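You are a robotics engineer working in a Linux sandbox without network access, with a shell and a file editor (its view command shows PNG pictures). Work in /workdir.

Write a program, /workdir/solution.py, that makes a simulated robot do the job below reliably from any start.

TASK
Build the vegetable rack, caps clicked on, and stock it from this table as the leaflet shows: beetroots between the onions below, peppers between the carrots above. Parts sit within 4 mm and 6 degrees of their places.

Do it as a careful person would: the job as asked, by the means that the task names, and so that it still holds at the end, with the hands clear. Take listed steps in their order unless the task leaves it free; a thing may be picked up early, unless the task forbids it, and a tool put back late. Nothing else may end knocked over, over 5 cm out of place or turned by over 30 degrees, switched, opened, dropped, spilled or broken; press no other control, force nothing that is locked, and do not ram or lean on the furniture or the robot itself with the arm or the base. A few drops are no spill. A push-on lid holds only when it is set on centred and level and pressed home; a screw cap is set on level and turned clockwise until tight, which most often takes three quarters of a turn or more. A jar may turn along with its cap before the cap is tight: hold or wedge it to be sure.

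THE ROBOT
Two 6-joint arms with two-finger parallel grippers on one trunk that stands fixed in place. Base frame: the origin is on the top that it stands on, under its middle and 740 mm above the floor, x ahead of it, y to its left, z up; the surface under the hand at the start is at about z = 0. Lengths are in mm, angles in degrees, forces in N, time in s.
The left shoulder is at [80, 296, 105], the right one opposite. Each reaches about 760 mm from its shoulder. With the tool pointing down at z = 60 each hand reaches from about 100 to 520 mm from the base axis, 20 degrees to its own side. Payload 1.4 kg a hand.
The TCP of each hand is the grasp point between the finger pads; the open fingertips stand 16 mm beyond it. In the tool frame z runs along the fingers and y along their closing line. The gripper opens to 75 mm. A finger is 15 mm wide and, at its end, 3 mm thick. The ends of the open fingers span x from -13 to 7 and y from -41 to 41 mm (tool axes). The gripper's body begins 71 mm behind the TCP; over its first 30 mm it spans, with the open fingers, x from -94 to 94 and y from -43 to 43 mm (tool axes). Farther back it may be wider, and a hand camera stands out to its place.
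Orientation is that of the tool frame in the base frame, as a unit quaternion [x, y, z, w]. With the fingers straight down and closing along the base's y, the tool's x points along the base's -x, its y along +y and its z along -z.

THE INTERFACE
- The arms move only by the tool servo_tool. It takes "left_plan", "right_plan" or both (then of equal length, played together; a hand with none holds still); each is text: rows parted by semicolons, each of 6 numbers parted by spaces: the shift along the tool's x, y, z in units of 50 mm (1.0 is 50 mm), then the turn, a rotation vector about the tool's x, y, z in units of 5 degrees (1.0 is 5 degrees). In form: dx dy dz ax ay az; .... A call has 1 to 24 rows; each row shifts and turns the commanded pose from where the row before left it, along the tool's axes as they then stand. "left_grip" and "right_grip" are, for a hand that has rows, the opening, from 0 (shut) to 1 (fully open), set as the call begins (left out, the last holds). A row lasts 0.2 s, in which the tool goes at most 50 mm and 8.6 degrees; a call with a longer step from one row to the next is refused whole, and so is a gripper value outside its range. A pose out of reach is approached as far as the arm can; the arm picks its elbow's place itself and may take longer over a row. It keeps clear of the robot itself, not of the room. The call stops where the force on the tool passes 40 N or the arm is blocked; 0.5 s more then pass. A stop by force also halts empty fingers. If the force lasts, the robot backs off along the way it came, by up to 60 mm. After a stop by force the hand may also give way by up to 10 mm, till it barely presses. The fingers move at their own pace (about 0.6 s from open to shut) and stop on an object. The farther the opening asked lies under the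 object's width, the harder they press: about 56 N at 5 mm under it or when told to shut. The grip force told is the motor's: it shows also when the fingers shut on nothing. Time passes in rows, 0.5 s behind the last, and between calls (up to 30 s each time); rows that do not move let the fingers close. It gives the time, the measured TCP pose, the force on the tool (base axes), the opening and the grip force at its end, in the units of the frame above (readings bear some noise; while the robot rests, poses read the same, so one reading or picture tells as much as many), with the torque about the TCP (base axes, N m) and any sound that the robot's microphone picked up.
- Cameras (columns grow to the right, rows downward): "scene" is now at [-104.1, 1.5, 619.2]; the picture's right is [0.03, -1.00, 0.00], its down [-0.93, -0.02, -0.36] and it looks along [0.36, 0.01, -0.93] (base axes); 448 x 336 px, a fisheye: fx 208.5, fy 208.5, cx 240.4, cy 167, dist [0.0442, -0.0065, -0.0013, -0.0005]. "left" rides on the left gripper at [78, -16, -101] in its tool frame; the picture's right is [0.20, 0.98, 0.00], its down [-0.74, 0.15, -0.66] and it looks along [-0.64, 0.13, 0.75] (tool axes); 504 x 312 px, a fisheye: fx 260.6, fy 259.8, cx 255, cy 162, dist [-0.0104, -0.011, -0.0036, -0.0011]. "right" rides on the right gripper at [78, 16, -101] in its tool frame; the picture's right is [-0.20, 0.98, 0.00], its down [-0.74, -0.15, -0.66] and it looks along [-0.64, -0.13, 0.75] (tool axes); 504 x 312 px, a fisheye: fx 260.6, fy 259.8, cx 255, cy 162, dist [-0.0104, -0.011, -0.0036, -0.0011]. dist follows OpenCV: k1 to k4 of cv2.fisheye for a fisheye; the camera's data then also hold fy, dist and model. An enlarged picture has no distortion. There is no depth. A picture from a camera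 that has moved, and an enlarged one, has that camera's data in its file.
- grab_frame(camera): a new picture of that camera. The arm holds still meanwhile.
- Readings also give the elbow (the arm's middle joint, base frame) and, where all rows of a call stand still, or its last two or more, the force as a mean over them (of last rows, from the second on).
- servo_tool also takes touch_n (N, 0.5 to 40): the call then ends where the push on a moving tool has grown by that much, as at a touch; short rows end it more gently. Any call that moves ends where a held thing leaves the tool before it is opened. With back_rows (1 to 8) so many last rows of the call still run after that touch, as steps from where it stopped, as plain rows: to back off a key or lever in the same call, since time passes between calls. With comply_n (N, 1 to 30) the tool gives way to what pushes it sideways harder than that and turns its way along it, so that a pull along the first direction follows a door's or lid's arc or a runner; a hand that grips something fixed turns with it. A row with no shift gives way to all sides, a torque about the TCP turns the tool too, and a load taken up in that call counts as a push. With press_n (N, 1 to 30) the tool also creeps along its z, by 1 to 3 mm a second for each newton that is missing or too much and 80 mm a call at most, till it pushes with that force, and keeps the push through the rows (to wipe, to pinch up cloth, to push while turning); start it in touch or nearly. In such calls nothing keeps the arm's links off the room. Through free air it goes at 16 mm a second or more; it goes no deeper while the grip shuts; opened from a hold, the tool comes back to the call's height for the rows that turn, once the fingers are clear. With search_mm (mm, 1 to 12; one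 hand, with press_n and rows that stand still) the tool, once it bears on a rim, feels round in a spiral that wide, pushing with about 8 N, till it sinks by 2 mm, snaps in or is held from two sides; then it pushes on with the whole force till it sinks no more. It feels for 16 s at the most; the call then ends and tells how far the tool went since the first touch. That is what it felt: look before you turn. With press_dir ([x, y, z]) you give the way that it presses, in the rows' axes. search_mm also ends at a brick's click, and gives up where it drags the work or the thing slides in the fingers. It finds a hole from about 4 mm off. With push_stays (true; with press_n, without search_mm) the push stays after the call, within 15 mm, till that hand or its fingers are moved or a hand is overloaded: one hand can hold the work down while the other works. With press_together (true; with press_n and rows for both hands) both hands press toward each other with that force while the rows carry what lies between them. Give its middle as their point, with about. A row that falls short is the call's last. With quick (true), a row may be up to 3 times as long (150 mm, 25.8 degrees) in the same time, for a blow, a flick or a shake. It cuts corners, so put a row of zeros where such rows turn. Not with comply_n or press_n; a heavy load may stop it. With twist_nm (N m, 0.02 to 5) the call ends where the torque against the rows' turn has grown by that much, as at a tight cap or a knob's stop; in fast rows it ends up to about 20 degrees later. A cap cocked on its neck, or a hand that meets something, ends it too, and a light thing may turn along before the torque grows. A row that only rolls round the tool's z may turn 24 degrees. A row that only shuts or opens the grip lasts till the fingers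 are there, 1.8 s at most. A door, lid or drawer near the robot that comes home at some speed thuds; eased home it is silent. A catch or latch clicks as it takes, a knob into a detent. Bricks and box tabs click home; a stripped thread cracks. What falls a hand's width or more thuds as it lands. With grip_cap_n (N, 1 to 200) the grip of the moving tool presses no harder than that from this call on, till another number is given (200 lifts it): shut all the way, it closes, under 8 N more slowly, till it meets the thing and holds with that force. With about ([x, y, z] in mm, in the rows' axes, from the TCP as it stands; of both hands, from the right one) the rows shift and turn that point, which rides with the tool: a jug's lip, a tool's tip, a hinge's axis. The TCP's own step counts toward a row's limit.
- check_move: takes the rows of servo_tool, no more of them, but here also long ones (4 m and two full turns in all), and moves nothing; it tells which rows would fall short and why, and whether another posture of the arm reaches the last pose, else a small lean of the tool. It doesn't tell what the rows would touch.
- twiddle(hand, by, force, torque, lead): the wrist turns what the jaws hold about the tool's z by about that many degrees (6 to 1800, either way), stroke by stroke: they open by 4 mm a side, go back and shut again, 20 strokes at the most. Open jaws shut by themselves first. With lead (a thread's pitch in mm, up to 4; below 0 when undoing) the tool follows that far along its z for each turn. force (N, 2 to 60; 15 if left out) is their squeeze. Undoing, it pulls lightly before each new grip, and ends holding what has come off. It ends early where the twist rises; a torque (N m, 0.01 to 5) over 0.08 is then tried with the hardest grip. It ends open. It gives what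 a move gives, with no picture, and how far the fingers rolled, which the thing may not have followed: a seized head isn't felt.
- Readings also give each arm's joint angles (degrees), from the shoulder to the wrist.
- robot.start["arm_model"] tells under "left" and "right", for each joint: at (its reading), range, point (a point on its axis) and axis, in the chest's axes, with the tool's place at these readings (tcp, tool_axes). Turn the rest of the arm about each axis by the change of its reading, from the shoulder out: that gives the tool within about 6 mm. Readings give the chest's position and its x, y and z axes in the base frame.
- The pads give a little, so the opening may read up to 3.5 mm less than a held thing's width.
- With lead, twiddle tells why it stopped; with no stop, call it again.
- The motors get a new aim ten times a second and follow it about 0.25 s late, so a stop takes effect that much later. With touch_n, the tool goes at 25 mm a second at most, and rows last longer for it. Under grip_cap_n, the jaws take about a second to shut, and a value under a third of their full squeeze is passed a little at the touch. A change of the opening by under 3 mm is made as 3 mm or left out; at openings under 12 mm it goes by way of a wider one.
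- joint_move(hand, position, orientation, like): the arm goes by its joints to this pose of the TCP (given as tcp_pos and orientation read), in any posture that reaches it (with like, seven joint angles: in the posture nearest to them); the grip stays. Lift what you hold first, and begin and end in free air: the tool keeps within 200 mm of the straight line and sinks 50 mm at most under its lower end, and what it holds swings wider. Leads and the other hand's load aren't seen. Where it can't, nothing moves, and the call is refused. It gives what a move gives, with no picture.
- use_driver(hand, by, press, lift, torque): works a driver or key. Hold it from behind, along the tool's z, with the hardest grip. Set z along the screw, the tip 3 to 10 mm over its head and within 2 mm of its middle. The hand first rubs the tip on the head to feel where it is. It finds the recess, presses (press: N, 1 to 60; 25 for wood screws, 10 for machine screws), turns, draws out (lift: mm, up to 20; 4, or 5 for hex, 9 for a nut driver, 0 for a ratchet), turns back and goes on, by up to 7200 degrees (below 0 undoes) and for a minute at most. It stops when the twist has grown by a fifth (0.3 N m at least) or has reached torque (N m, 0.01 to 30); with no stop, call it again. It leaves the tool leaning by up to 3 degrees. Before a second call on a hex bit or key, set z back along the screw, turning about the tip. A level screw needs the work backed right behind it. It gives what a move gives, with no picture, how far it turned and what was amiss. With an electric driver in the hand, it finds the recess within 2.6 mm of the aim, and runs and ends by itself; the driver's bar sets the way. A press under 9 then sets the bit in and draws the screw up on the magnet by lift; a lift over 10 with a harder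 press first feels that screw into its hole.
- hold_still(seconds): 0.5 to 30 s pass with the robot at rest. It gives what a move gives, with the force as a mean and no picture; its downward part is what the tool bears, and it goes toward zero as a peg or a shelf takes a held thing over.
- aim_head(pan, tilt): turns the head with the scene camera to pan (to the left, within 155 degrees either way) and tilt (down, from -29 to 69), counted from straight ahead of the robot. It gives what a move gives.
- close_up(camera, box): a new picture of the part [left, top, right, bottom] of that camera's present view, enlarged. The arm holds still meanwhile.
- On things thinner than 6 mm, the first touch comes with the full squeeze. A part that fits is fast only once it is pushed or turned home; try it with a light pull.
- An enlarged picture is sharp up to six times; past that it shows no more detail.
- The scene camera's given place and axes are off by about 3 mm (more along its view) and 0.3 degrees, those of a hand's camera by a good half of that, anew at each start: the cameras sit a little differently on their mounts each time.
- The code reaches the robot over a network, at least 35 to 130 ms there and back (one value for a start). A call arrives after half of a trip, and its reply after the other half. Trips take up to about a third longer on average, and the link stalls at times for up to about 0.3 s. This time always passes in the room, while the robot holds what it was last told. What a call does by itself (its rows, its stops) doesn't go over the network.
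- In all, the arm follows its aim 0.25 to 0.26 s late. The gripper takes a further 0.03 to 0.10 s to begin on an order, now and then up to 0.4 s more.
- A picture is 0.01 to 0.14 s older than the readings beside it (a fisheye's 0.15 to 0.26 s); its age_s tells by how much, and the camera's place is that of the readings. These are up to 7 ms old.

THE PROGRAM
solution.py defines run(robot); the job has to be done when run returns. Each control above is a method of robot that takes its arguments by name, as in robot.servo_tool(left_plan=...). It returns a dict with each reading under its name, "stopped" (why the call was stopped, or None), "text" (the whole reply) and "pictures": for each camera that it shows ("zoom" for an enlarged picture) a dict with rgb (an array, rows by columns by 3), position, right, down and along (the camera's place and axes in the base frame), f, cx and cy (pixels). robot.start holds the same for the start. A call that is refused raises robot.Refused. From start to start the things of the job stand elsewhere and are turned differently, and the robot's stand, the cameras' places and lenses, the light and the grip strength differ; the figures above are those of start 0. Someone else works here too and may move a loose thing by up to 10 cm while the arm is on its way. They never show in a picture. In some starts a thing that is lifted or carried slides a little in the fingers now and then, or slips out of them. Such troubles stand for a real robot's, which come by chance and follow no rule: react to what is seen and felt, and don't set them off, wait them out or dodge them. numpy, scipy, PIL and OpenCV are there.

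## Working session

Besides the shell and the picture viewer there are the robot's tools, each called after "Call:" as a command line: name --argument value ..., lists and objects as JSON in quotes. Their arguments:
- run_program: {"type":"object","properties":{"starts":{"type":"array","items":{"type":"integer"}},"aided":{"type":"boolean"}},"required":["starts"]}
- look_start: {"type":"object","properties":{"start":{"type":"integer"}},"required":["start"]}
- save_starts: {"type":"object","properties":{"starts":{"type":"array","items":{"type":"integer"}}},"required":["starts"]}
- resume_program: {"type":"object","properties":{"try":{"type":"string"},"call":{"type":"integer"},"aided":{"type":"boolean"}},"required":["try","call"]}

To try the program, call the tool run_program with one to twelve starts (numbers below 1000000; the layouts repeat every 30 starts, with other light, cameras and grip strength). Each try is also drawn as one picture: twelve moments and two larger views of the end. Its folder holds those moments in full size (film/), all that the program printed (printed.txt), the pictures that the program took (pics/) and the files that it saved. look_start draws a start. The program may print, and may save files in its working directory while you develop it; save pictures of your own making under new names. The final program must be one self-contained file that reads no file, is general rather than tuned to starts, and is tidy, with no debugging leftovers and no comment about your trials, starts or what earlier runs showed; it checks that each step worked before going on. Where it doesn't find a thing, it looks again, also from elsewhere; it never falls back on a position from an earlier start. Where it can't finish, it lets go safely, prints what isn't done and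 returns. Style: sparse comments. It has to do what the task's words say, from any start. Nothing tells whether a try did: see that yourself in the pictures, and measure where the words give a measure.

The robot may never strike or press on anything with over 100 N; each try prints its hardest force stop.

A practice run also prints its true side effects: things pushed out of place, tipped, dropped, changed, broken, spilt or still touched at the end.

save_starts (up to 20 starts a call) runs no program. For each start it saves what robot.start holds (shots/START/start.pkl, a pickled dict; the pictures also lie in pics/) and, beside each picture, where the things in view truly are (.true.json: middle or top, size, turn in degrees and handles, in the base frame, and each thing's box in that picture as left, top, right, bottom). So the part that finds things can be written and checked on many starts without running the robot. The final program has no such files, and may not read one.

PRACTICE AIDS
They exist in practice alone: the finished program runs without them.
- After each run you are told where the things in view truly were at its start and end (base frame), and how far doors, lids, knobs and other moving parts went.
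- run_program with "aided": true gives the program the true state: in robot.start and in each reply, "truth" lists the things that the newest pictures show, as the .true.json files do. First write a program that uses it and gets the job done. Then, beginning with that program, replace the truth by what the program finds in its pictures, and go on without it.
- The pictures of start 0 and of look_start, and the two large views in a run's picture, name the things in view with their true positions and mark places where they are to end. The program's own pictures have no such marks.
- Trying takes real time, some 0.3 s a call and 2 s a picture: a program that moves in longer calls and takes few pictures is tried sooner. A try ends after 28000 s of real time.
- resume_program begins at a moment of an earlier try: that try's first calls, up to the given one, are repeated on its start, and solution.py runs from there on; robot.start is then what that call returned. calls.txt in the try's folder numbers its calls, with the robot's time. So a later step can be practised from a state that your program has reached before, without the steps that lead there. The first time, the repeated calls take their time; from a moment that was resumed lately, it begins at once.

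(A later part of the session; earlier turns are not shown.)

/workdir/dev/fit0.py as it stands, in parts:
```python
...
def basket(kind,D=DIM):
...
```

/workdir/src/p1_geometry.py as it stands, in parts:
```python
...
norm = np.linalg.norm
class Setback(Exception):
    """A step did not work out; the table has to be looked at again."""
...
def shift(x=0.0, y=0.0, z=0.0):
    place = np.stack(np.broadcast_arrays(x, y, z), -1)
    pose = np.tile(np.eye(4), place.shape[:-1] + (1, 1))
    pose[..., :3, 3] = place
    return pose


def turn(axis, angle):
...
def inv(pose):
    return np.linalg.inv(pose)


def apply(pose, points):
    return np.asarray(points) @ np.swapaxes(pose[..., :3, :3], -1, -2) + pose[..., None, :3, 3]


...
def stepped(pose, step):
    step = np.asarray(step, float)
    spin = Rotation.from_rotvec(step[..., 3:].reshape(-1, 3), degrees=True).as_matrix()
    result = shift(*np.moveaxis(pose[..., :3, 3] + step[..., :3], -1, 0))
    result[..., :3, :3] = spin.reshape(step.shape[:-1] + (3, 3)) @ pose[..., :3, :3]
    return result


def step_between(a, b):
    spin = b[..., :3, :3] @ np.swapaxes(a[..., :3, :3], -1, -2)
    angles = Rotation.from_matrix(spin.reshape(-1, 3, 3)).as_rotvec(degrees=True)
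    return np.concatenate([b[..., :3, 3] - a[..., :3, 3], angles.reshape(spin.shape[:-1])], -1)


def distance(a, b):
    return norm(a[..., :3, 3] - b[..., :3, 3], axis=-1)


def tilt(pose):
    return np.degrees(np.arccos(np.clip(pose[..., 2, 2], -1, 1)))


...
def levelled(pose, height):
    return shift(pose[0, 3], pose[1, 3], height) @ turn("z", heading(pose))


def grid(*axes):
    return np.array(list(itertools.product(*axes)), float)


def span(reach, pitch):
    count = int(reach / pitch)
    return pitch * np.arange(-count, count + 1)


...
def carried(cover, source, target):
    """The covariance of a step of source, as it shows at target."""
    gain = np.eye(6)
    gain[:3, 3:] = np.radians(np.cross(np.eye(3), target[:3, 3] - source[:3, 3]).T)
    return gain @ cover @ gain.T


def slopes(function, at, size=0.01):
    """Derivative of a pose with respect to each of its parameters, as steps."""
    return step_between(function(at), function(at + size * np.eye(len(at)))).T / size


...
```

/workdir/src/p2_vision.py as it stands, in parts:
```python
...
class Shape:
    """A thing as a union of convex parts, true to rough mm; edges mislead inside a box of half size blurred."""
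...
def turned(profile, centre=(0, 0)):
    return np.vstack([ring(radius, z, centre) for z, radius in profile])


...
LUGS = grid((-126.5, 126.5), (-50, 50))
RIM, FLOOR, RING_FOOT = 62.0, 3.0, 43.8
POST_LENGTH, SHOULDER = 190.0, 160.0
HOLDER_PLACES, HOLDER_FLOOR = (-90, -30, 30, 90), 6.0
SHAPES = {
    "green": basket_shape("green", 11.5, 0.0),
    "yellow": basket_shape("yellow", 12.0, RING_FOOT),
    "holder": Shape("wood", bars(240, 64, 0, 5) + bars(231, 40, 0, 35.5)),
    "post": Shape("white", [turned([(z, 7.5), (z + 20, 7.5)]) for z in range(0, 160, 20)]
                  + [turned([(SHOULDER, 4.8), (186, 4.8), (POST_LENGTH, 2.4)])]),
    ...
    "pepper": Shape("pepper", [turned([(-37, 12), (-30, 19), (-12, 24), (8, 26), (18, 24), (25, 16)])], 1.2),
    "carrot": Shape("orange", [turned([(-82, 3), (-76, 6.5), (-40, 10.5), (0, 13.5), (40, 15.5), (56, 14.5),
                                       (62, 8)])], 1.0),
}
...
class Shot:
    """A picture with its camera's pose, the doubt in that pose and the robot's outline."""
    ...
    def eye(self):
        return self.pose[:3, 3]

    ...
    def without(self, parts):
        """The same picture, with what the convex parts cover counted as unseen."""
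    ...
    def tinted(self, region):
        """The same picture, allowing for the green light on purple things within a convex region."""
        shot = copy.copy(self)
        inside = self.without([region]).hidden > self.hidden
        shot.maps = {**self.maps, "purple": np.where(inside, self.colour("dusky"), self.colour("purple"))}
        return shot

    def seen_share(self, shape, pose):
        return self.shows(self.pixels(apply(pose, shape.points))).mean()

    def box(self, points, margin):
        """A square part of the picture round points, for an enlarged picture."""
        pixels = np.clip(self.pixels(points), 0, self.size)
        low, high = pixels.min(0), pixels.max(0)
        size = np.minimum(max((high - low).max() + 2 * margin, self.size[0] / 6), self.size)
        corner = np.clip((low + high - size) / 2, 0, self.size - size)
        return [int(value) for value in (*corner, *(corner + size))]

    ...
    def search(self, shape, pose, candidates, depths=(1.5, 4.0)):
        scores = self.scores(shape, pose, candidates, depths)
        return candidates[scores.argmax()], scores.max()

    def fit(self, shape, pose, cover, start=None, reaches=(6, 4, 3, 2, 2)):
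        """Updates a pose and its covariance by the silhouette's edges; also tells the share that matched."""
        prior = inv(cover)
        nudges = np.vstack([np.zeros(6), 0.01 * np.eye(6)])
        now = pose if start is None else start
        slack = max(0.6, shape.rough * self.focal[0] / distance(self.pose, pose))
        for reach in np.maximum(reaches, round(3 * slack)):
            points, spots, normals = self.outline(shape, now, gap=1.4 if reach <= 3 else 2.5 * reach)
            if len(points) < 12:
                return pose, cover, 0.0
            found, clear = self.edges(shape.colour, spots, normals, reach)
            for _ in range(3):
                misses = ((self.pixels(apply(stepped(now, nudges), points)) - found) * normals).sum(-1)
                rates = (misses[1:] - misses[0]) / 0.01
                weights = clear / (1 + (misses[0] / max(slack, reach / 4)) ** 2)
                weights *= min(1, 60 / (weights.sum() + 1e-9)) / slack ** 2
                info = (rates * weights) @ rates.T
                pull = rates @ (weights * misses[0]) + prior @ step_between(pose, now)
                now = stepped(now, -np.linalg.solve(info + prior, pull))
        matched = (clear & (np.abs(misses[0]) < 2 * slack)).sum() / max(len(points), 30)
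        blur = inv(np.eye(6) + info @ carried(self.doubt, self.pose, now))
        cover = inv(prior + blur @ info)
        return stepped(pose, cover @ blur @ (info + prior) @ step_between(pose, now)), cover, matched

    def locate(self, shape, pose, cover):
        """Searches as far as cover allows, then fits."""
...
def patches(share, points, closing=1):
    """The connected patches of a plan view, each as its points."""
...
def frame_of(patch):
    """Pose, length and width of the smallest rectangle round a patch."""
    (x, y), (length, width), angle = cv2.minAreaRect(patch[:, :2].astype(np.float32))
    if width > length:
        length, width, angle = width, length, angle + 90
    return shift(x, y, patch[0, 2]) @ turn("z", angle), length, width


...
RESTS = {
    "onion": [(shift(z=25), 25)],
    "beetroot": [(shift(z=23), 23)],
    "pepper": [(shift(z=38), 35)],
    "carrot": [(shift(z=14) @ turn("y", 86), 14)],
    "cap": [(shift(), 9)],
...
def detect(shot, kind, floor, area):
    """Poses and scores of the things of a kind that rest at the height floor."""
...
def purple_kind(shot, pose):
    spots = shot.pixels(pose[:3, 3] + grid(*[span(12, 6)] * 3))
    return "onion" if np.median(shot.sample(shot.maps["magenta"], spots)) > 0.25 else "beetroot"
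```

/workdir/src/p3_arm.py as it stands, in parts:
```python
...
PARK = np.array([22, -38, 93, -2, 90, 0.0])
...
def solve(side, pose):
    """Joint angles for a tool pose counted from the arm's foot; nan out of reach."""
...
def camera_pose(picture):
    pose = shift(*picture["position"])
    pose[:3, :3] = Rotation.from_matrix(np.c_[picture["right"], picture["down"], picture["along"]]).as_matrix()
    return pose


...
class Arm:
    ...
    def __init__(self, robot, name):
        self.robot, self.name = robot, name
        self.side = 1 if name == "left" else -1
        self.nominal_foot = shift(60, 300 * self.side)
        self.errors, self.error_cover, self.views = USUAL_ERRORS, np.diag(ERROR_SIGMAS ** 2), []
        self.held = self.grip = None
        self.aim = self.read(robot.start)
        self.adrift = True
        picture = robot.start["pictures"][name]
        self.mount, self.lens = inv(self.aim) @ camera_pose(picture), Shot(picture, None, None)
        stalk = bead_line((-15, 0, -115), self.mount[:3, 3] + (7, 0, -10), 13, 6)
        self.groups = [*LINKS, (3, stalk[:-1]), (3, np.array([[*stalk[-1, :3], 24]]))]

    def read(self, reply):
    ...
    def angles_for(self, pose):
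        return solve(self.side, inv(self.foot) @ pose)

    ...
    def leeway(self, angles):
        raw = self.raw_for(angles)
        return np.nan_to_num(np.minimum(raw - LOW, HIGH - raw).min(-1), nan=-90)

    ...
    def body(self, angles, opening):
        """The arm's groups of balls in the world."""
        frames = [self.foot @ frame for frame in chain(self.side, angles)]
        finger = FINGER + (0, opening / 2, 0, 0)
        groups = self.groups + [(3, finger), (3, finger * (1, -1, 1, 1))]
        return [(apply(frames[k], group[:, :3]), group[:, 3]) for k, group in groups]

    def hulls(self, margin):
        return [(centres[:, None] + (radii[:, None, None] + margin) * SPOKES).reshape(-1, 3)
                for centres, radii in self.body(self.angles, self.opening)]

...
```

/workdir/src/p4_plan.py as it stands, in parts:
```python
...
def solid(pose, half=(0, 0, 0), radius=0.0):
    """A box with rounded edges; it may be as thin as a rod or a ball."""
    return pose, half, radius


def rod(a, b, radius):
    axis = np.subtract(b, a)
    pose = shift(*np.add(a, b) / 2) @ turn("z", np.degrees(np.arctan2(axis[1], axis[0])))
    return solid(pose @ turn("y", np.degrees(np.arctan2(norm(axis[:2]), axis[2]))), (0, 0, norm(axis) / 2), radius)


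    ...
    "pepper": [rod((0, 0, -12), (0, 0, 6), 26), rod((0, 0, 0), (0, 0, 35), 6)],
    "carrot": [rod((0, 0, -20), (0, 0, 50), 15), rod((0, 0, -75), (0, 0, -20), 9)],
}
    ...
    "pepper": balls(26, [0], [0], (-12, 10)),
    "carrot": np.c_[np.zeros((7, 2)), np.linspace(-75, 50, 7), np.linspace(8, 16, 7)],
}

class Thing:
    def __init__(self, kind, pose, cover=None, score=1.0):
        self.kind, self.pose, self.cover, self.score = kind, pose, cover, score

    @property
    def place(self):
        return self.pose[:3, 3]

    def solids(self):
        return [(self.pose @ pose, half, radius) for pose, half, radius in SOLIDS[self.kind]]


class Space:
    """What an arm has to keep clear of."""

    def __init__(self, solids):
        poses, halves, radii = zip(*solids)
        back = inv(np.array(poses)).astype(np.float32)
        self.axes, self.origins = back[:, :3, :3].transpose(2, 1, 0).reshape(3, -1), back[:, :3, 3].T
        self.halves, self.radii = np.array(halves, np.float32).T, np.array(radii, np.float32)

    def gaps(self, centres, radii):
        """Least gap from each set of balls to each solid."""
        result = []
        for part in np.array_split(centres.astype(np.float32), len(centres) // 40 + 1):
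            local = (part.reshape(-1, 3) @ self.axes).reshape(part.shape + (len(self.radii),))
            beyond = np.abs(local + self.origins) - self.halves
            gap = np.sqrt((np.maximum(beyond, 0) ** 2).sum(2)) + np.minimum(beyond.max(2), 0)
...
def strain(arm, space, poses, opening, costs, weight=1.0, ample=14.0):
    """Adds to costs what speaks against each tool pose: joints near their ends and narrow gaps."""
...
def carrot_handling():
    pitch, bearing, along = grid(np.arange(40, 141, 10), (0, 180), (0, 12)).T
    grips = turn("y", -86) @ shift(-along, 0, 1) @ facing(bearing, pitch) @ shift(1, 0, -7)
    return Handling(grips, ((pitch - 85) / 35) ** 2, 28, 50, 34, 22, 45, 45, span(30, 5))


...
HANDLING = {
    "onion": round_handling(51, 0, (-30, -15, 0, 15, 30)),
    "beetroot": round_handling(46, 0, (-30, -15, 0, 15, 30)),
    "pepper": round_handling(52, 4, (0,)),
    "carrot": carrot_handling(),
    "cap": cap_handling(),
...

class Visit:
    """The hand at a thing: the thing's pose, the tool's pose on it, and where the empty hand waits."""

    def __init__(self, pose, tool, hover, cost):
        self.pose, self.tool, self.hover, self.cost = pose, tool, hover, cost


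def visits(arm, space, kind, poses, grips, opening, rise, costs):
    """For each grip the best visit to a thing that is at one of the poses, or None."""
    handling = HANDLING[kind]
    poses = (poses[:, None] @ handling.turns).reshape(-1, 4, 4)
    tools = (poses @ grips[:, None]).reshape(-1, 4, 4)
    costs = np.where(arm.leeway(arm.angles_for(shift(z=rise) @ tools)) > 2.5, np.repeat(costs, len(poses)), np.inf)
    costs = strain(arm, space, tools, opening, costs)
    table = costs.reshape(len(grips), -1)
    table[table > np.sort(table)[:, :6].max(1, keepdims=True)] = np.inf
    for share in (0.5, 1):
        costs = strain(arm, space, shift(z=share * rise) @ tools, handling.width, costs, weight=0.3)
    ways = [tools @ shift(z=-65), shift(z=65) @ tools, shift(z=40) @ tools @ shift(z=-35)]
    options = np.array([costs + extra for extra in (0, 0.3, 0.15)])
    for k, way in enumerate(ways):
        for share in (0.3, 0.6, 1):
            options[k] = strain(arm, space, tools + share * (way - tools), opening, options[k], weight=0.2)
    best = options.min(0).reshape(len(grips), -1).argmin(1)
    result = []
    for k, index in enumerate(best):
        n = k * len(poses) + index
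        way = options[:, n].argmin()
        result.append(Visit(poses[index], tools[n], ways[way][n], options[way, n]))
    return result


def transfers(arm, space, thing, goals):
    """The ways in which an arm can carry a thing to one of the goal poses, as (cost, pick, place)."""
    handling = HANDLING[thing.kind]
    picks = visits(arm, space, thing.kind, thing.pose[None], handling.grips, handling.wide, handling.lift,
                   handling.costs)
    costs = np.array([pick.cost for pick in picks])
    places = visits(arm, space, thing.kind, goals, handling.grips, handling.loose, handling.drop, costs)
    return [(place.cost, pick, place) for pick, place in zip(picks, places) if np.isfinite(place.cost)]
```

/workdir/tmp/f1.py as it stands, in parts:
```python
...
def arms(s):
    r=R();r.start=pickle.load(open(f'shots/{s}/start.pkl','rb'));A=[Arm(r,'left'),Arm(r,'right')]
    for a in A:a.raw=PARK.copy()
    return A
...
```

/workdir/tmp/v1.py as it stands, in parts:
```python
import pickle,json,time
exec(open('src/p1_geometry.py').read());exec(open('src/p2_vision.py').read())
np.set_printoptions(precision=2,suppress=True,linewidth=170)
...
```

```bash
cd /workdir; python3 - <<'EOF'
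import re
def sub(path, old, new, count=1):
    s=open(path).read()
    assert old in s, (path, old)
    open(path,'w').write(s.replace(old,new,count))

# ---- vision
p='src/p2_vision.py'
sub(p,'''    "carrot": Shape("orange", [turned([(-82, 3), (-76, 6.5), (-40, 10.5), (0, 13.5), (40, 15.5), (56, 14.5),
                                       (62, 8)])], 1.0),''',
'''    "carrot": Shape("orange", [turned([(-72, 3), (-66, 6.5), (-30, 10.5), (10, 13.5), (50, 15.5), (66, 14.5),
                                       (72, 8)])], 1.0),''')
sub(p,'''        blur = inv(np.eye(6) + info @ carried(self.doubt, self.pose, now))
''','''        doubt = carried(self.doubt, self.pose, now)
        ray = (now[:3, 3] - self.eye) / np.ptp(shape.points, axis=0).min()
        doubt[:3, :3] += shape.rough ** 2 * (4 * np.outer(ray, ray) + np.eye(3) / 4)
        blur = inv(np.eye(6) + info @ doubt)
''')
sub(p,'''    "carrot": [(shift(z=14) @ turn("y", 86), 14)],''','''    "carrot": [(shift(z=13.5) @ turn("y", 86), 14)],''')

# ---- arm
p='src/p3_arm.py'
sub(p,'''        self.held = self.grip = None
''','''        self.held = self.grip = self.refuge = None
''')

# ---- plan
p='src/p4_plan.py'
sub(p,'''    "carrot": [rod((0, 0, -20), (0, 0, 50), 15), rod((0, 0, -75), (0, 0, -20), 9)],''',
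'''    "carrot": [rod((0, 0, -10), (0, 0, 60), 15), rod((0, 0, -65), (0, 0, -10), 9)],''')
sub(p,'np.linspace(-75, 50, 7)','np.linspace(-65, 60, 7)')
sub(p,'shift(-along, 0, 1)','shift(along, 0, 1)')
sub(p,'''class Thing:
    def __init__(self, kind, pose, cover=None, score=1.0):
        self.kind, self.pose, self.cover, self.score = kind, pose, cover, score

    @property
    def place(self):
        return self.pose[:3, 3]
''','''class Thing:
    """A thing of the job, or a slot for one. If it has a base, it rides on that."""

    def __init__(self, kind, local=None, base=None, score=1.0):
        self.kind, self.local, self.base, self.score = kind, local, base, score
        self.tries = 0

    @property
    def pose(self):
        return self.local if self.base is None else self.base.pose @ self.local

    @pose.setter
    def pose(self, pose):
        self.local = pose if self.base is None else inv(self.base.pose) @ pose

    @property
    def place(self):
        return self.pose[:3, 3]

    @property
    def points(self):
        return apply(self.pose, SHAPES[self.kind].points)

    def rest_on(self, base):
        pose, self.base = self.pose, base
        self.pose = pose
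''')
s=open(p).read()
i=s.index('class Visit:')
s=s[:i]+'''class Visit:
    """The hand at a thing: the thing's pose, the tool's pose on it, and where the empty hand waits."""

    def __init__(self, pose, tool, hover, cost):
        self.pose, self.tool, self.hover, self.cost = pose, tool, hover, cost


def visits(arm, space, kind, poses, grips, opening, rise, costs):
    """For each grip the best visit to a thing that is at one of the poses; costs go by grip and pose."""
    handling = HANDLING[kind]
    costs = np.repeat(np.broadcast_to(costs, (len(grips), len(poses))), len(handling.turns))
    poses = (poses[:, None] @ handling.turns).reshape(-1, 4, 4)
    tools = (poses @ grips[:, None]).reshape(-1, 4, 4)
    costs = np.where(arm.leeway(arm.angles_for(shift(z=rise) @ tools)) > 2.5, costs, np.inf)
    costs = strain(arm, space, tools, opening, costs)
    table = costs.reshape(len(grips), -1)
    table[table > np.sort(table)[:, :6].max(1, keepdims=True)] = np.inf
    for share in (0.5, 1):
        costs = strain(arm, space, shift(z=share * rise) @ tools, handling.width, costs, weight=0.3)
    ways = [tools @ shift(z=-65), shift(z=65) @ tools, shift(z=40) @ tools @ shift(z=-35)]
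    options = np.array([costs + extra for extra in (0, 0.3, 0.15)])
    for k, way in enumerate(ways):
        for share in (0.3, 0.6, 1):
            options[k] = strain(arm, space, tools + share * (way - tools), opening, options[k], weight=0.2)
    best = options.min(0).reshape(len(grips), -1).argmin(1)
    result = []
    for k, index in enumerate(best):
        n = k * len(poses) + index
        way = options[:, n].argmin()
        result.append(Visit(poses[index], tools[n], ways[way][n], options[way, n]))
    return result


def picks(arm, space, thing):
    handling = HANDLING[thing.kind]
    return visits(arm, space, thing.kind, thing.pose[None], handling.grips, handling.wide, handling.lift,
                  handling.costs[:, None])


def places(arm, space, kind, goals, grips, costs):
    handling = HANDLING[kind]
    return visits(arm, space, kind, goals, grips, handling.loose, handling.drop, costs)
'''
open(p,'w').write(s)
EOF
cat > src/p5_table.py <<'EOF'


# ------------------------------------------------------------------- table

HEAD = {"pan": -6, "tilt": 56}
TABLE_AREA = ((0, 700), (-900, 660))
TRAY_FLOOR, SEAT = 4.0, 14.0
FLAT = np.diag([4, 4, 0.15, 0.03, 0.03, 2.0]) ** 2
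VEGETABLES = ("onion", "beetroot", "carrot", "pepper")

# The leaflet, step by step: what goes where in which basket.
LEAFLET = [
    ("onion", "green", [shift(x, y, FLOOR + 25) for x, y in grid((-73, 73), (-34, 34))]),
    ("beetroot", "green", [shift(0, y, FLOOR + 23) for y in (-34, 34)]),
    ("post", "green", [shift(x, y, SEAT) for x, y in LUGS]),
    ("yellow", "green", [shift(z=SEAT + SHOULDER - RING_FOOT)]),
    ("cap", "yellow", [shift(x, y, RIM) for x, y in LUGS]),
    ("carrot", "yellow", [shift(0, y, FLOOR + 13.5) @ turn("y", 90) for y in (-50, 50)]),
    ("pepper", "yellow", [shift(x, 0, FLOOR + 38) for x in (-44, 44)]),
]
COUNTS = {kind: len(poses) for kind, _, poses in LEAFLET}
SEATED = {"post": (1, 1, 4, 1.2, 1.2, 0.01), "yellow": (2, 2, 2, 0.7, 0.7, 1), "cap": (1.5, 1.5, 3, 2, 2, 0.01)}


def freedom(thing):
    """The covariance of how a resting thing may lie off its known pose."""
    if thing.base is not None and thing.kind in SEATED:
        return np.diag(SEATED[thing.kind]) ** 2
    if thing.kind in ("green", "yellow"):
        return FLAT
    return np.diag([5, 5, 0.4, 0.3, 0.3, 4 if abs(thing.pose[2, 2]) < 0.7 else 0.01]) ** 2


def misfit(thing, slot):
    """How far a thing is from a slot, as a share of what is allowed."""
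    local = inv(slot.pose) @ thing.pose
    lean = abs(np.degrees(np.arcsin(local[1, 2]))) if thing.kind == "carrot" else tilt(local)
    ball = thing.kind in ("onion", "beetroot")
    return max(norm(local[:3, 3]) / 4, 0 if ball else lean / 6)


class Table:
    """What is known to be on the table, and the head's camera that watches it."""

    def __init__(self, robot, arms):
        self.robot, self.arms = robot, arms
        self.correction, self.doubt = None, np.diag([0.25, 0.25, 0.25, 0.02, 0.02, 0.02]) ** 2
        self.green, self.yellow, self.holder = Thing("green"), Thing("yellow"), Thing("holder")
        self.tray = self.overview = None
        self.parts, self.room = [self.yellow], []
        baskets = {"green": self.green, "yellow": self.yellow}
        self.slots = [Thing(kind, pose, baskets[basket]) for kind, basket, poses in LEAFLET for pose in poses]

    @property
    def things(self):
        held = [arm.held for arm in self.arms]
        return [thing for thing in (self.green, self.holder, *self.parts) if thing not in held]

    @property
    def stacked(self):
        return self.yellow.base is not None

    def loose(self, kind):
        return [thing for thing in self.things if thing.kind == kind and thing.base is None]

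    def missing(self, kind):
        return COUNTS[kind] - sum(thing.kind == kind for thing in self.parts)

    def open_slots(self, kind=None):
        filled = [thing.base for thing in self.parts]
        return [slot for slot in self.slots if slot not in filled and kind in (None, slot.kind)]

    def forget(self, thing):
        thing.rest_on(None)
        if thing in self.parts[1:]:
            self.parts.remove(thing)

    def space(self, arm, *ignored, added=()):
        things = [thing for thing in self.things if thing not in ignored] + list(added)
        solids = [part for thing in things for part in thing.solids()]
        other = self.arms[arm is self.arms[0]]
        for centres, radii in other.body(PARK, 0)[:8]:
            solids.append(rod(centres[0], centres[-1], radii.max() + 25))
        return Space(self.room + solids + [solid(other.foot, (35, 100, 20), 5), rod(
            other.foot[:3, 3], other.foot[:3, 3] + (0, 0, 160), 60)])

    def floor_at(self, place):
        for thing, half, floor in ((self.green, (110, 75), FLOOR), (self.yellow, (110, 75), FLOOR),
                                   (self.tray, (150, 125), TRAY_FLOOR)):
            if thing is not None and (np.abs(apply(inv(thing.pose), [place])[0, :2]) < half).all():
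                return floor
        return 0.0

    # Pictures

    def look(self, points=None, margin=8):
        """A picture from the head, enlarged round points if there are any."""
        if points is None:
            picture = self.robot.grab_frame(camera="scene")["pictures"]["scene"]
        else:
            picture = self.robot.close_up(camera="scene", box=self.overview.box(points, margin))["pictures"]["zoom"]
        pose = camera_pose(picture)
        shot = Shot(picture, pose if self.correction is None else self.correction @ pose, self.doubt)
        shot = shot.without([hull for arm in self.arms for hull in arm.hulls(3)])
        if points is None:
            self.overview = shot
        return shot

    def view_of(self, shot, thing):
        """The picture without what stands in front of a thing."""
        points = thing.points
        far, low = np.percentile(norm(points - shot.eye, axis=1), 80), points[:, 2].min()
        parts = [apply(arm.pose @ arm.grip, SHAPES[arm.held.kind].points) for arm in self.arms
                 if arm.held not in (None, thing)]
        for other in self.things:
            hull = other.points
            above = other.place[2] > low + 20 if other.kind in ("green", "yellow", "holder") else hull[:, 2].max() > low
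            if other is not thing and above and norm(hull.mean(0) - shot.eye) < far:
                parts.append(hull)
        return shot.tinted(self.green.points).without(parts)

    def track(self, shot, thing, cover=None):
        """Moves a thing to where the picture shows it: True if it does, None if the place is hidden."""
        shot, shape = self.view_of(shot, thing), SHAPES[thing.kind]
        pose, _, matched = shot.locate(shape, thing.pose, freedom(thing) if cover is None else cover)
        if matched > 0.45:
            thing.pose = pose
            return True
        return False if shot.seen_share(shape, thing.pose) > 0.4 else None

    def watch(self, thing):
        return self.track(self.look(thing.points), thing)

    # The survey

    def find_part(self, kind, size, cover, floors=(0,)):
        """Pose and covariance of a basket or the holder, wherever it stands."""
        shape, frames = SHAPES[kind], []
        for floor in floors:
            plan = self.overview.plan(shape.colour, floor + 0.55 * shape.points[:, 2].max(), TABLE_AREA, 4)
            frames += [(*frame_of(patch), floor) for patch in patches(*plan, 3)]
        frames.sort(key=lambda frame: abs(frame[1] - size[0]) + 2 * abs(frame[2] - size[1]))
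        for frame, _, _, floor in frames[:3]:
            pose = levelled(frame, floor)
            shot = self.look(apply(pose, shape.points), 14)
            steps = grid(span(30, 3), span(30, 3), [0], [0], [0], span(12, 1.5))
            start, _ = shot.search(shape, pose, stepped(pose, steps), (3, 7))
            pose, left, matched = shot.fit(shape, start, cover)
            if matched > 0.45:
                return pose, left
        raise Setback(f"the {kind} part is not to be seen")

    def level_camera(self):
        """Corrects the head camera's pose so that the baskets lie flat on the table."""
        loose = np.diag([8, 8, 8, 1, 1, 3.0]) ** 2
        found = [self.find_part(kind, (290, 190), loose) for kind in ("green", "yellow")]
        camera = self.overview.pose
        info, pull = np.diag(np.repeat([4.0, 0.3], 3) ** -2), np.zeros(6)
        for pose, cover in found:
            rates = slopes(lambda step: stepped(camera, step) @ inv(camera) @ pose, np.zeros(6))[2:5]
            weight = inv(cover[2:5, 2:5] + np.diag([0.2, 0.08, 0.08]) ** 2)
            info += rates.T @ weight @ rates
            pull += rates.T @ weight @ step_between(pose, levelled(pose, 0))[2:5]
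        self.correction = stepped(camera, np.linalg.solve(info, pull)) @ inv(camera)
        self.overview.pose = self.correction @ camera
        self.green.pose, self.yellow.pose = (levelled(self.correction @ pose, 0) for pose, _ in found)
        self.holder.pose = self.find_part("holder", (250, 75), FLAT)[0]

    def find_baskets(self):
        def move(basket, pose):
            flip = abs(step_between(basket.pose, pose)[5]) > 90
            basket.pose = pose @ turn("z", 180 * flip)

        if self.watch(self.green) is False:
            move(self.green, self.find_part("green", (290, 190), FLAT)[0])
        if self.yellow in self.things and not self.watch(self.yellow):
            slot = next(slot for slot in self.slots if slot.kind == "yellow")
            pose = self.find_part("yellow", (290, 190), FLAT, (0, slot.place[2]))[0]
            self.yellow.rest_on(slot if distance(pose, slot.pose) < 6 else None)
            move(self.yellow, pose)

    def find_tray(self):
        frames = [frame_of(patch) for patch in patches(*self.overview.plan("wood", 8, ((0, 560), (-950, 300)), 4), 9)]
        frames = [frame for frame in frames if abs(frame[1] - 320) < 70 and abs(frame[2] - 272) < 60]
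        if frames:
            self.tray = Thing("tray", levelled(frames[0][0], 0))

    def find_room(self):
        """The walls, the leaflet that leans at the back, and what stands beyond the holder."""
        warmth, points = self.overview.plan("warmth", 0, ((400, 900), (-750, 500)), 5)
        x, y = points[..., 0], points[..., 1]
        limit = 0.4 * np.percentile(warmth[(abs(x - 640) < 40) & (y > -100)], 30) + 0.6 * np.median(warmth[x > 800])
        ends = np.where((cv2.medianBlur(warmth.astype(np.float32), 3) < limit) & (x < 780), x, 0).max(0)
        wall = np.percentile(ends[y[0] > -100], 75)
        covered = np.convolve(ends < wall - 90, np.ones(30) / 30, "valid") > 0.95
        edge = np.flatnonzero(covered)[-1] + 29 if covered.any() else 29
        foot = np.percentile(ends[max(edge - 60, 0):edge - 2], 70)
        side = min(thing.place[1] for thing in self.things) - 80
        self.room = [
            solid(shift(z=-50), (2000, 2000, 50)), rod((0, 0, 0), (-170, 0, 600), 55),
            solid(shift(wall + 100), (105, 2000, 2000)), solid(shift(y=side - 100), (2000, 100, 2000)),
            solid(shift(foot, y[0, edge] - 215) @ turn("y", 30) @ shift(20, 0, 150), (20, 225, 150)),
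            solid(shift(400, self.holder.place[1] + 245, 40), (280, 200, 40))]
        if self.tray is not None:
            self.room += self.tray.solids()

    @property
    def area(self):
        return (0, 600), (TABLE_AREA[1][0], self.holder.place[1] + 120)

    def spot(self, shot, area):
        """The loose things that a picture shows, wherever they rest."""
        shot, found = shot.tinted(self.green.points), []
        levels = [(shot.without([self.yellow.points] * self.stacked), 2, area)]
        if self.stacked:
            levels.append((shot, self.yellow.place[2] + FLOOR, np.add.outer(self.yellow.place[:2], (-140, 140))))
        for (view, floor, region), kind in itertools.product(levels, RESTS):
            for pose, score in detect(view, kind, floor, region):
                if kind in ("onion", "beetroot") and purple_kind(view, pose) != kind:
                    continue
                ray, below = pose[:3, 3] - shot.eye, self.floor_at(pose[:3, 3])
                if floor == 2:
                    found.append(Thing(kind, shift(*ray * (below - 2) / ray[2]) @ pose, score=score))
                elif below == FLOOR:
                    found.append(Thing(kind, pose, score=score))
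        return found

    def notice(self, shot, centre):
        """Improves the poses of the loose things near centre that a picture from a hand shows better."""
        for seen in self.spot(shot, np.add.outer(centre[:2], (-140, 140))):
            for thing in self.loose(seen.kind):
                if distance(thing.pose, seen.pose) < 35 and seen.score > thing.score - 0.1:
                    thing.pose, thing.score = seen.pose, seen.score

    def admit(self, found):
        """Takes in the likeliest of the things found, as many as the job has."""
        for thing in sorted(found, key=lambda thing: -thing.score):
            apart = all(distance(thing.pose, other.pose) > (18 if "cap" in (thing.kind, other.kind) else 28)
                        for other in self.parts[1:])
            if apart and thing.score > 0.5 and self.missing(thing.kind):
                self.parts.append(thing)
                for slot in self.open_slots(thing.kind):
                    if misfit(thing, slot) < 1:
                        thing.rest_on(slot)

    def find_loose(self):
        overview = self.overview.tinted(self.green.points)
        marks = [patch.mean(0) for colour in ("purple", "pepper", "orange", "red")
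                 for patch in patches(*overview.plan(colour, 15, self.area, 2.5))]
        marks, found = np.array(marks).reshape(-1, 3), []
        while len(marks):
            pixels = self.overview.pixels(marks)
            near = (np.abs(pixels[:, None] - pixels) < 42).all(-1)
            group = near[near.sum(1).argmax()]
            found += self.spot(self.look(marks[group], 24), self.area)
            marks = marks[~group]
        return found

    def find_posts(self):
        """The posts that stand in the holder or in the sockets."""
        found = []
        for poses in ([self.holder.pose @ shift(x, 0, HOLDER_FLOOR) for x in HOLDER_PLACES],
                      [slot.pose for slot in self.open_slots("post") if slot.tries]):
            posts = [Thing("post", pose) for pose in poses]
            if posts:
                shot = self.look(np.vstack([post.points for post in posts]))
                for post in posts:
                    steps = grid(span(3, 1), span(3, 1), *[[0]] * 4)
                    post.score = shot.search(SHAPES["post"], post.pose, stepped(post.pose, steps))[1]
                found += posts
        return found

    def hidden(self, thing):
        """Whether the head is unable to see the place of a thing."""
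        shot = self.view_of(self.overview, thing)
        baskets = [basket.points for basket in (self.green, self.yellow) if basket in self.things
                   and norm(basket.place - shot.eye) < norm(thing.place - shot.eye)]
        return shot.without(baskets).seen_share(SHAPES[thing.kind], thing.pose) < 0.6

    def survey(self):
        """Finds everything anew that the head can see; the arms have to be out of the way."""
        self.look()
        if self.correction is None:
            self.level_camera()
        self.find_baskets()
        if self.open_slots("post") and self.watch(self.holder) is False:
            self.holder.pose = self.find_part("holder", (250, 75), FLAT)[0]
        unseen = []
        for thing in self.things[2:]:
            if thing is self.yellow:
                continue
            if thing.base is None:
                unseen += [thing] * self.hidden(thing)
                self.forget(thing)
            elif thing.kind != "cap" and (thing.base.base is self.yellow or not self.stacked):
                if self.watch(thing) is False or misfit(thing, thing.base) > 1.5:
                    self.forget(thing)
        if not self.room:
            self.find_tray()
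        self.admit(self.find_loose() + (self.find_posts() if self.missing("post") else []))
        self.admit(unseen)
        if not self.room:
            self.find_room()
EOF
```

```text
(no output)
```

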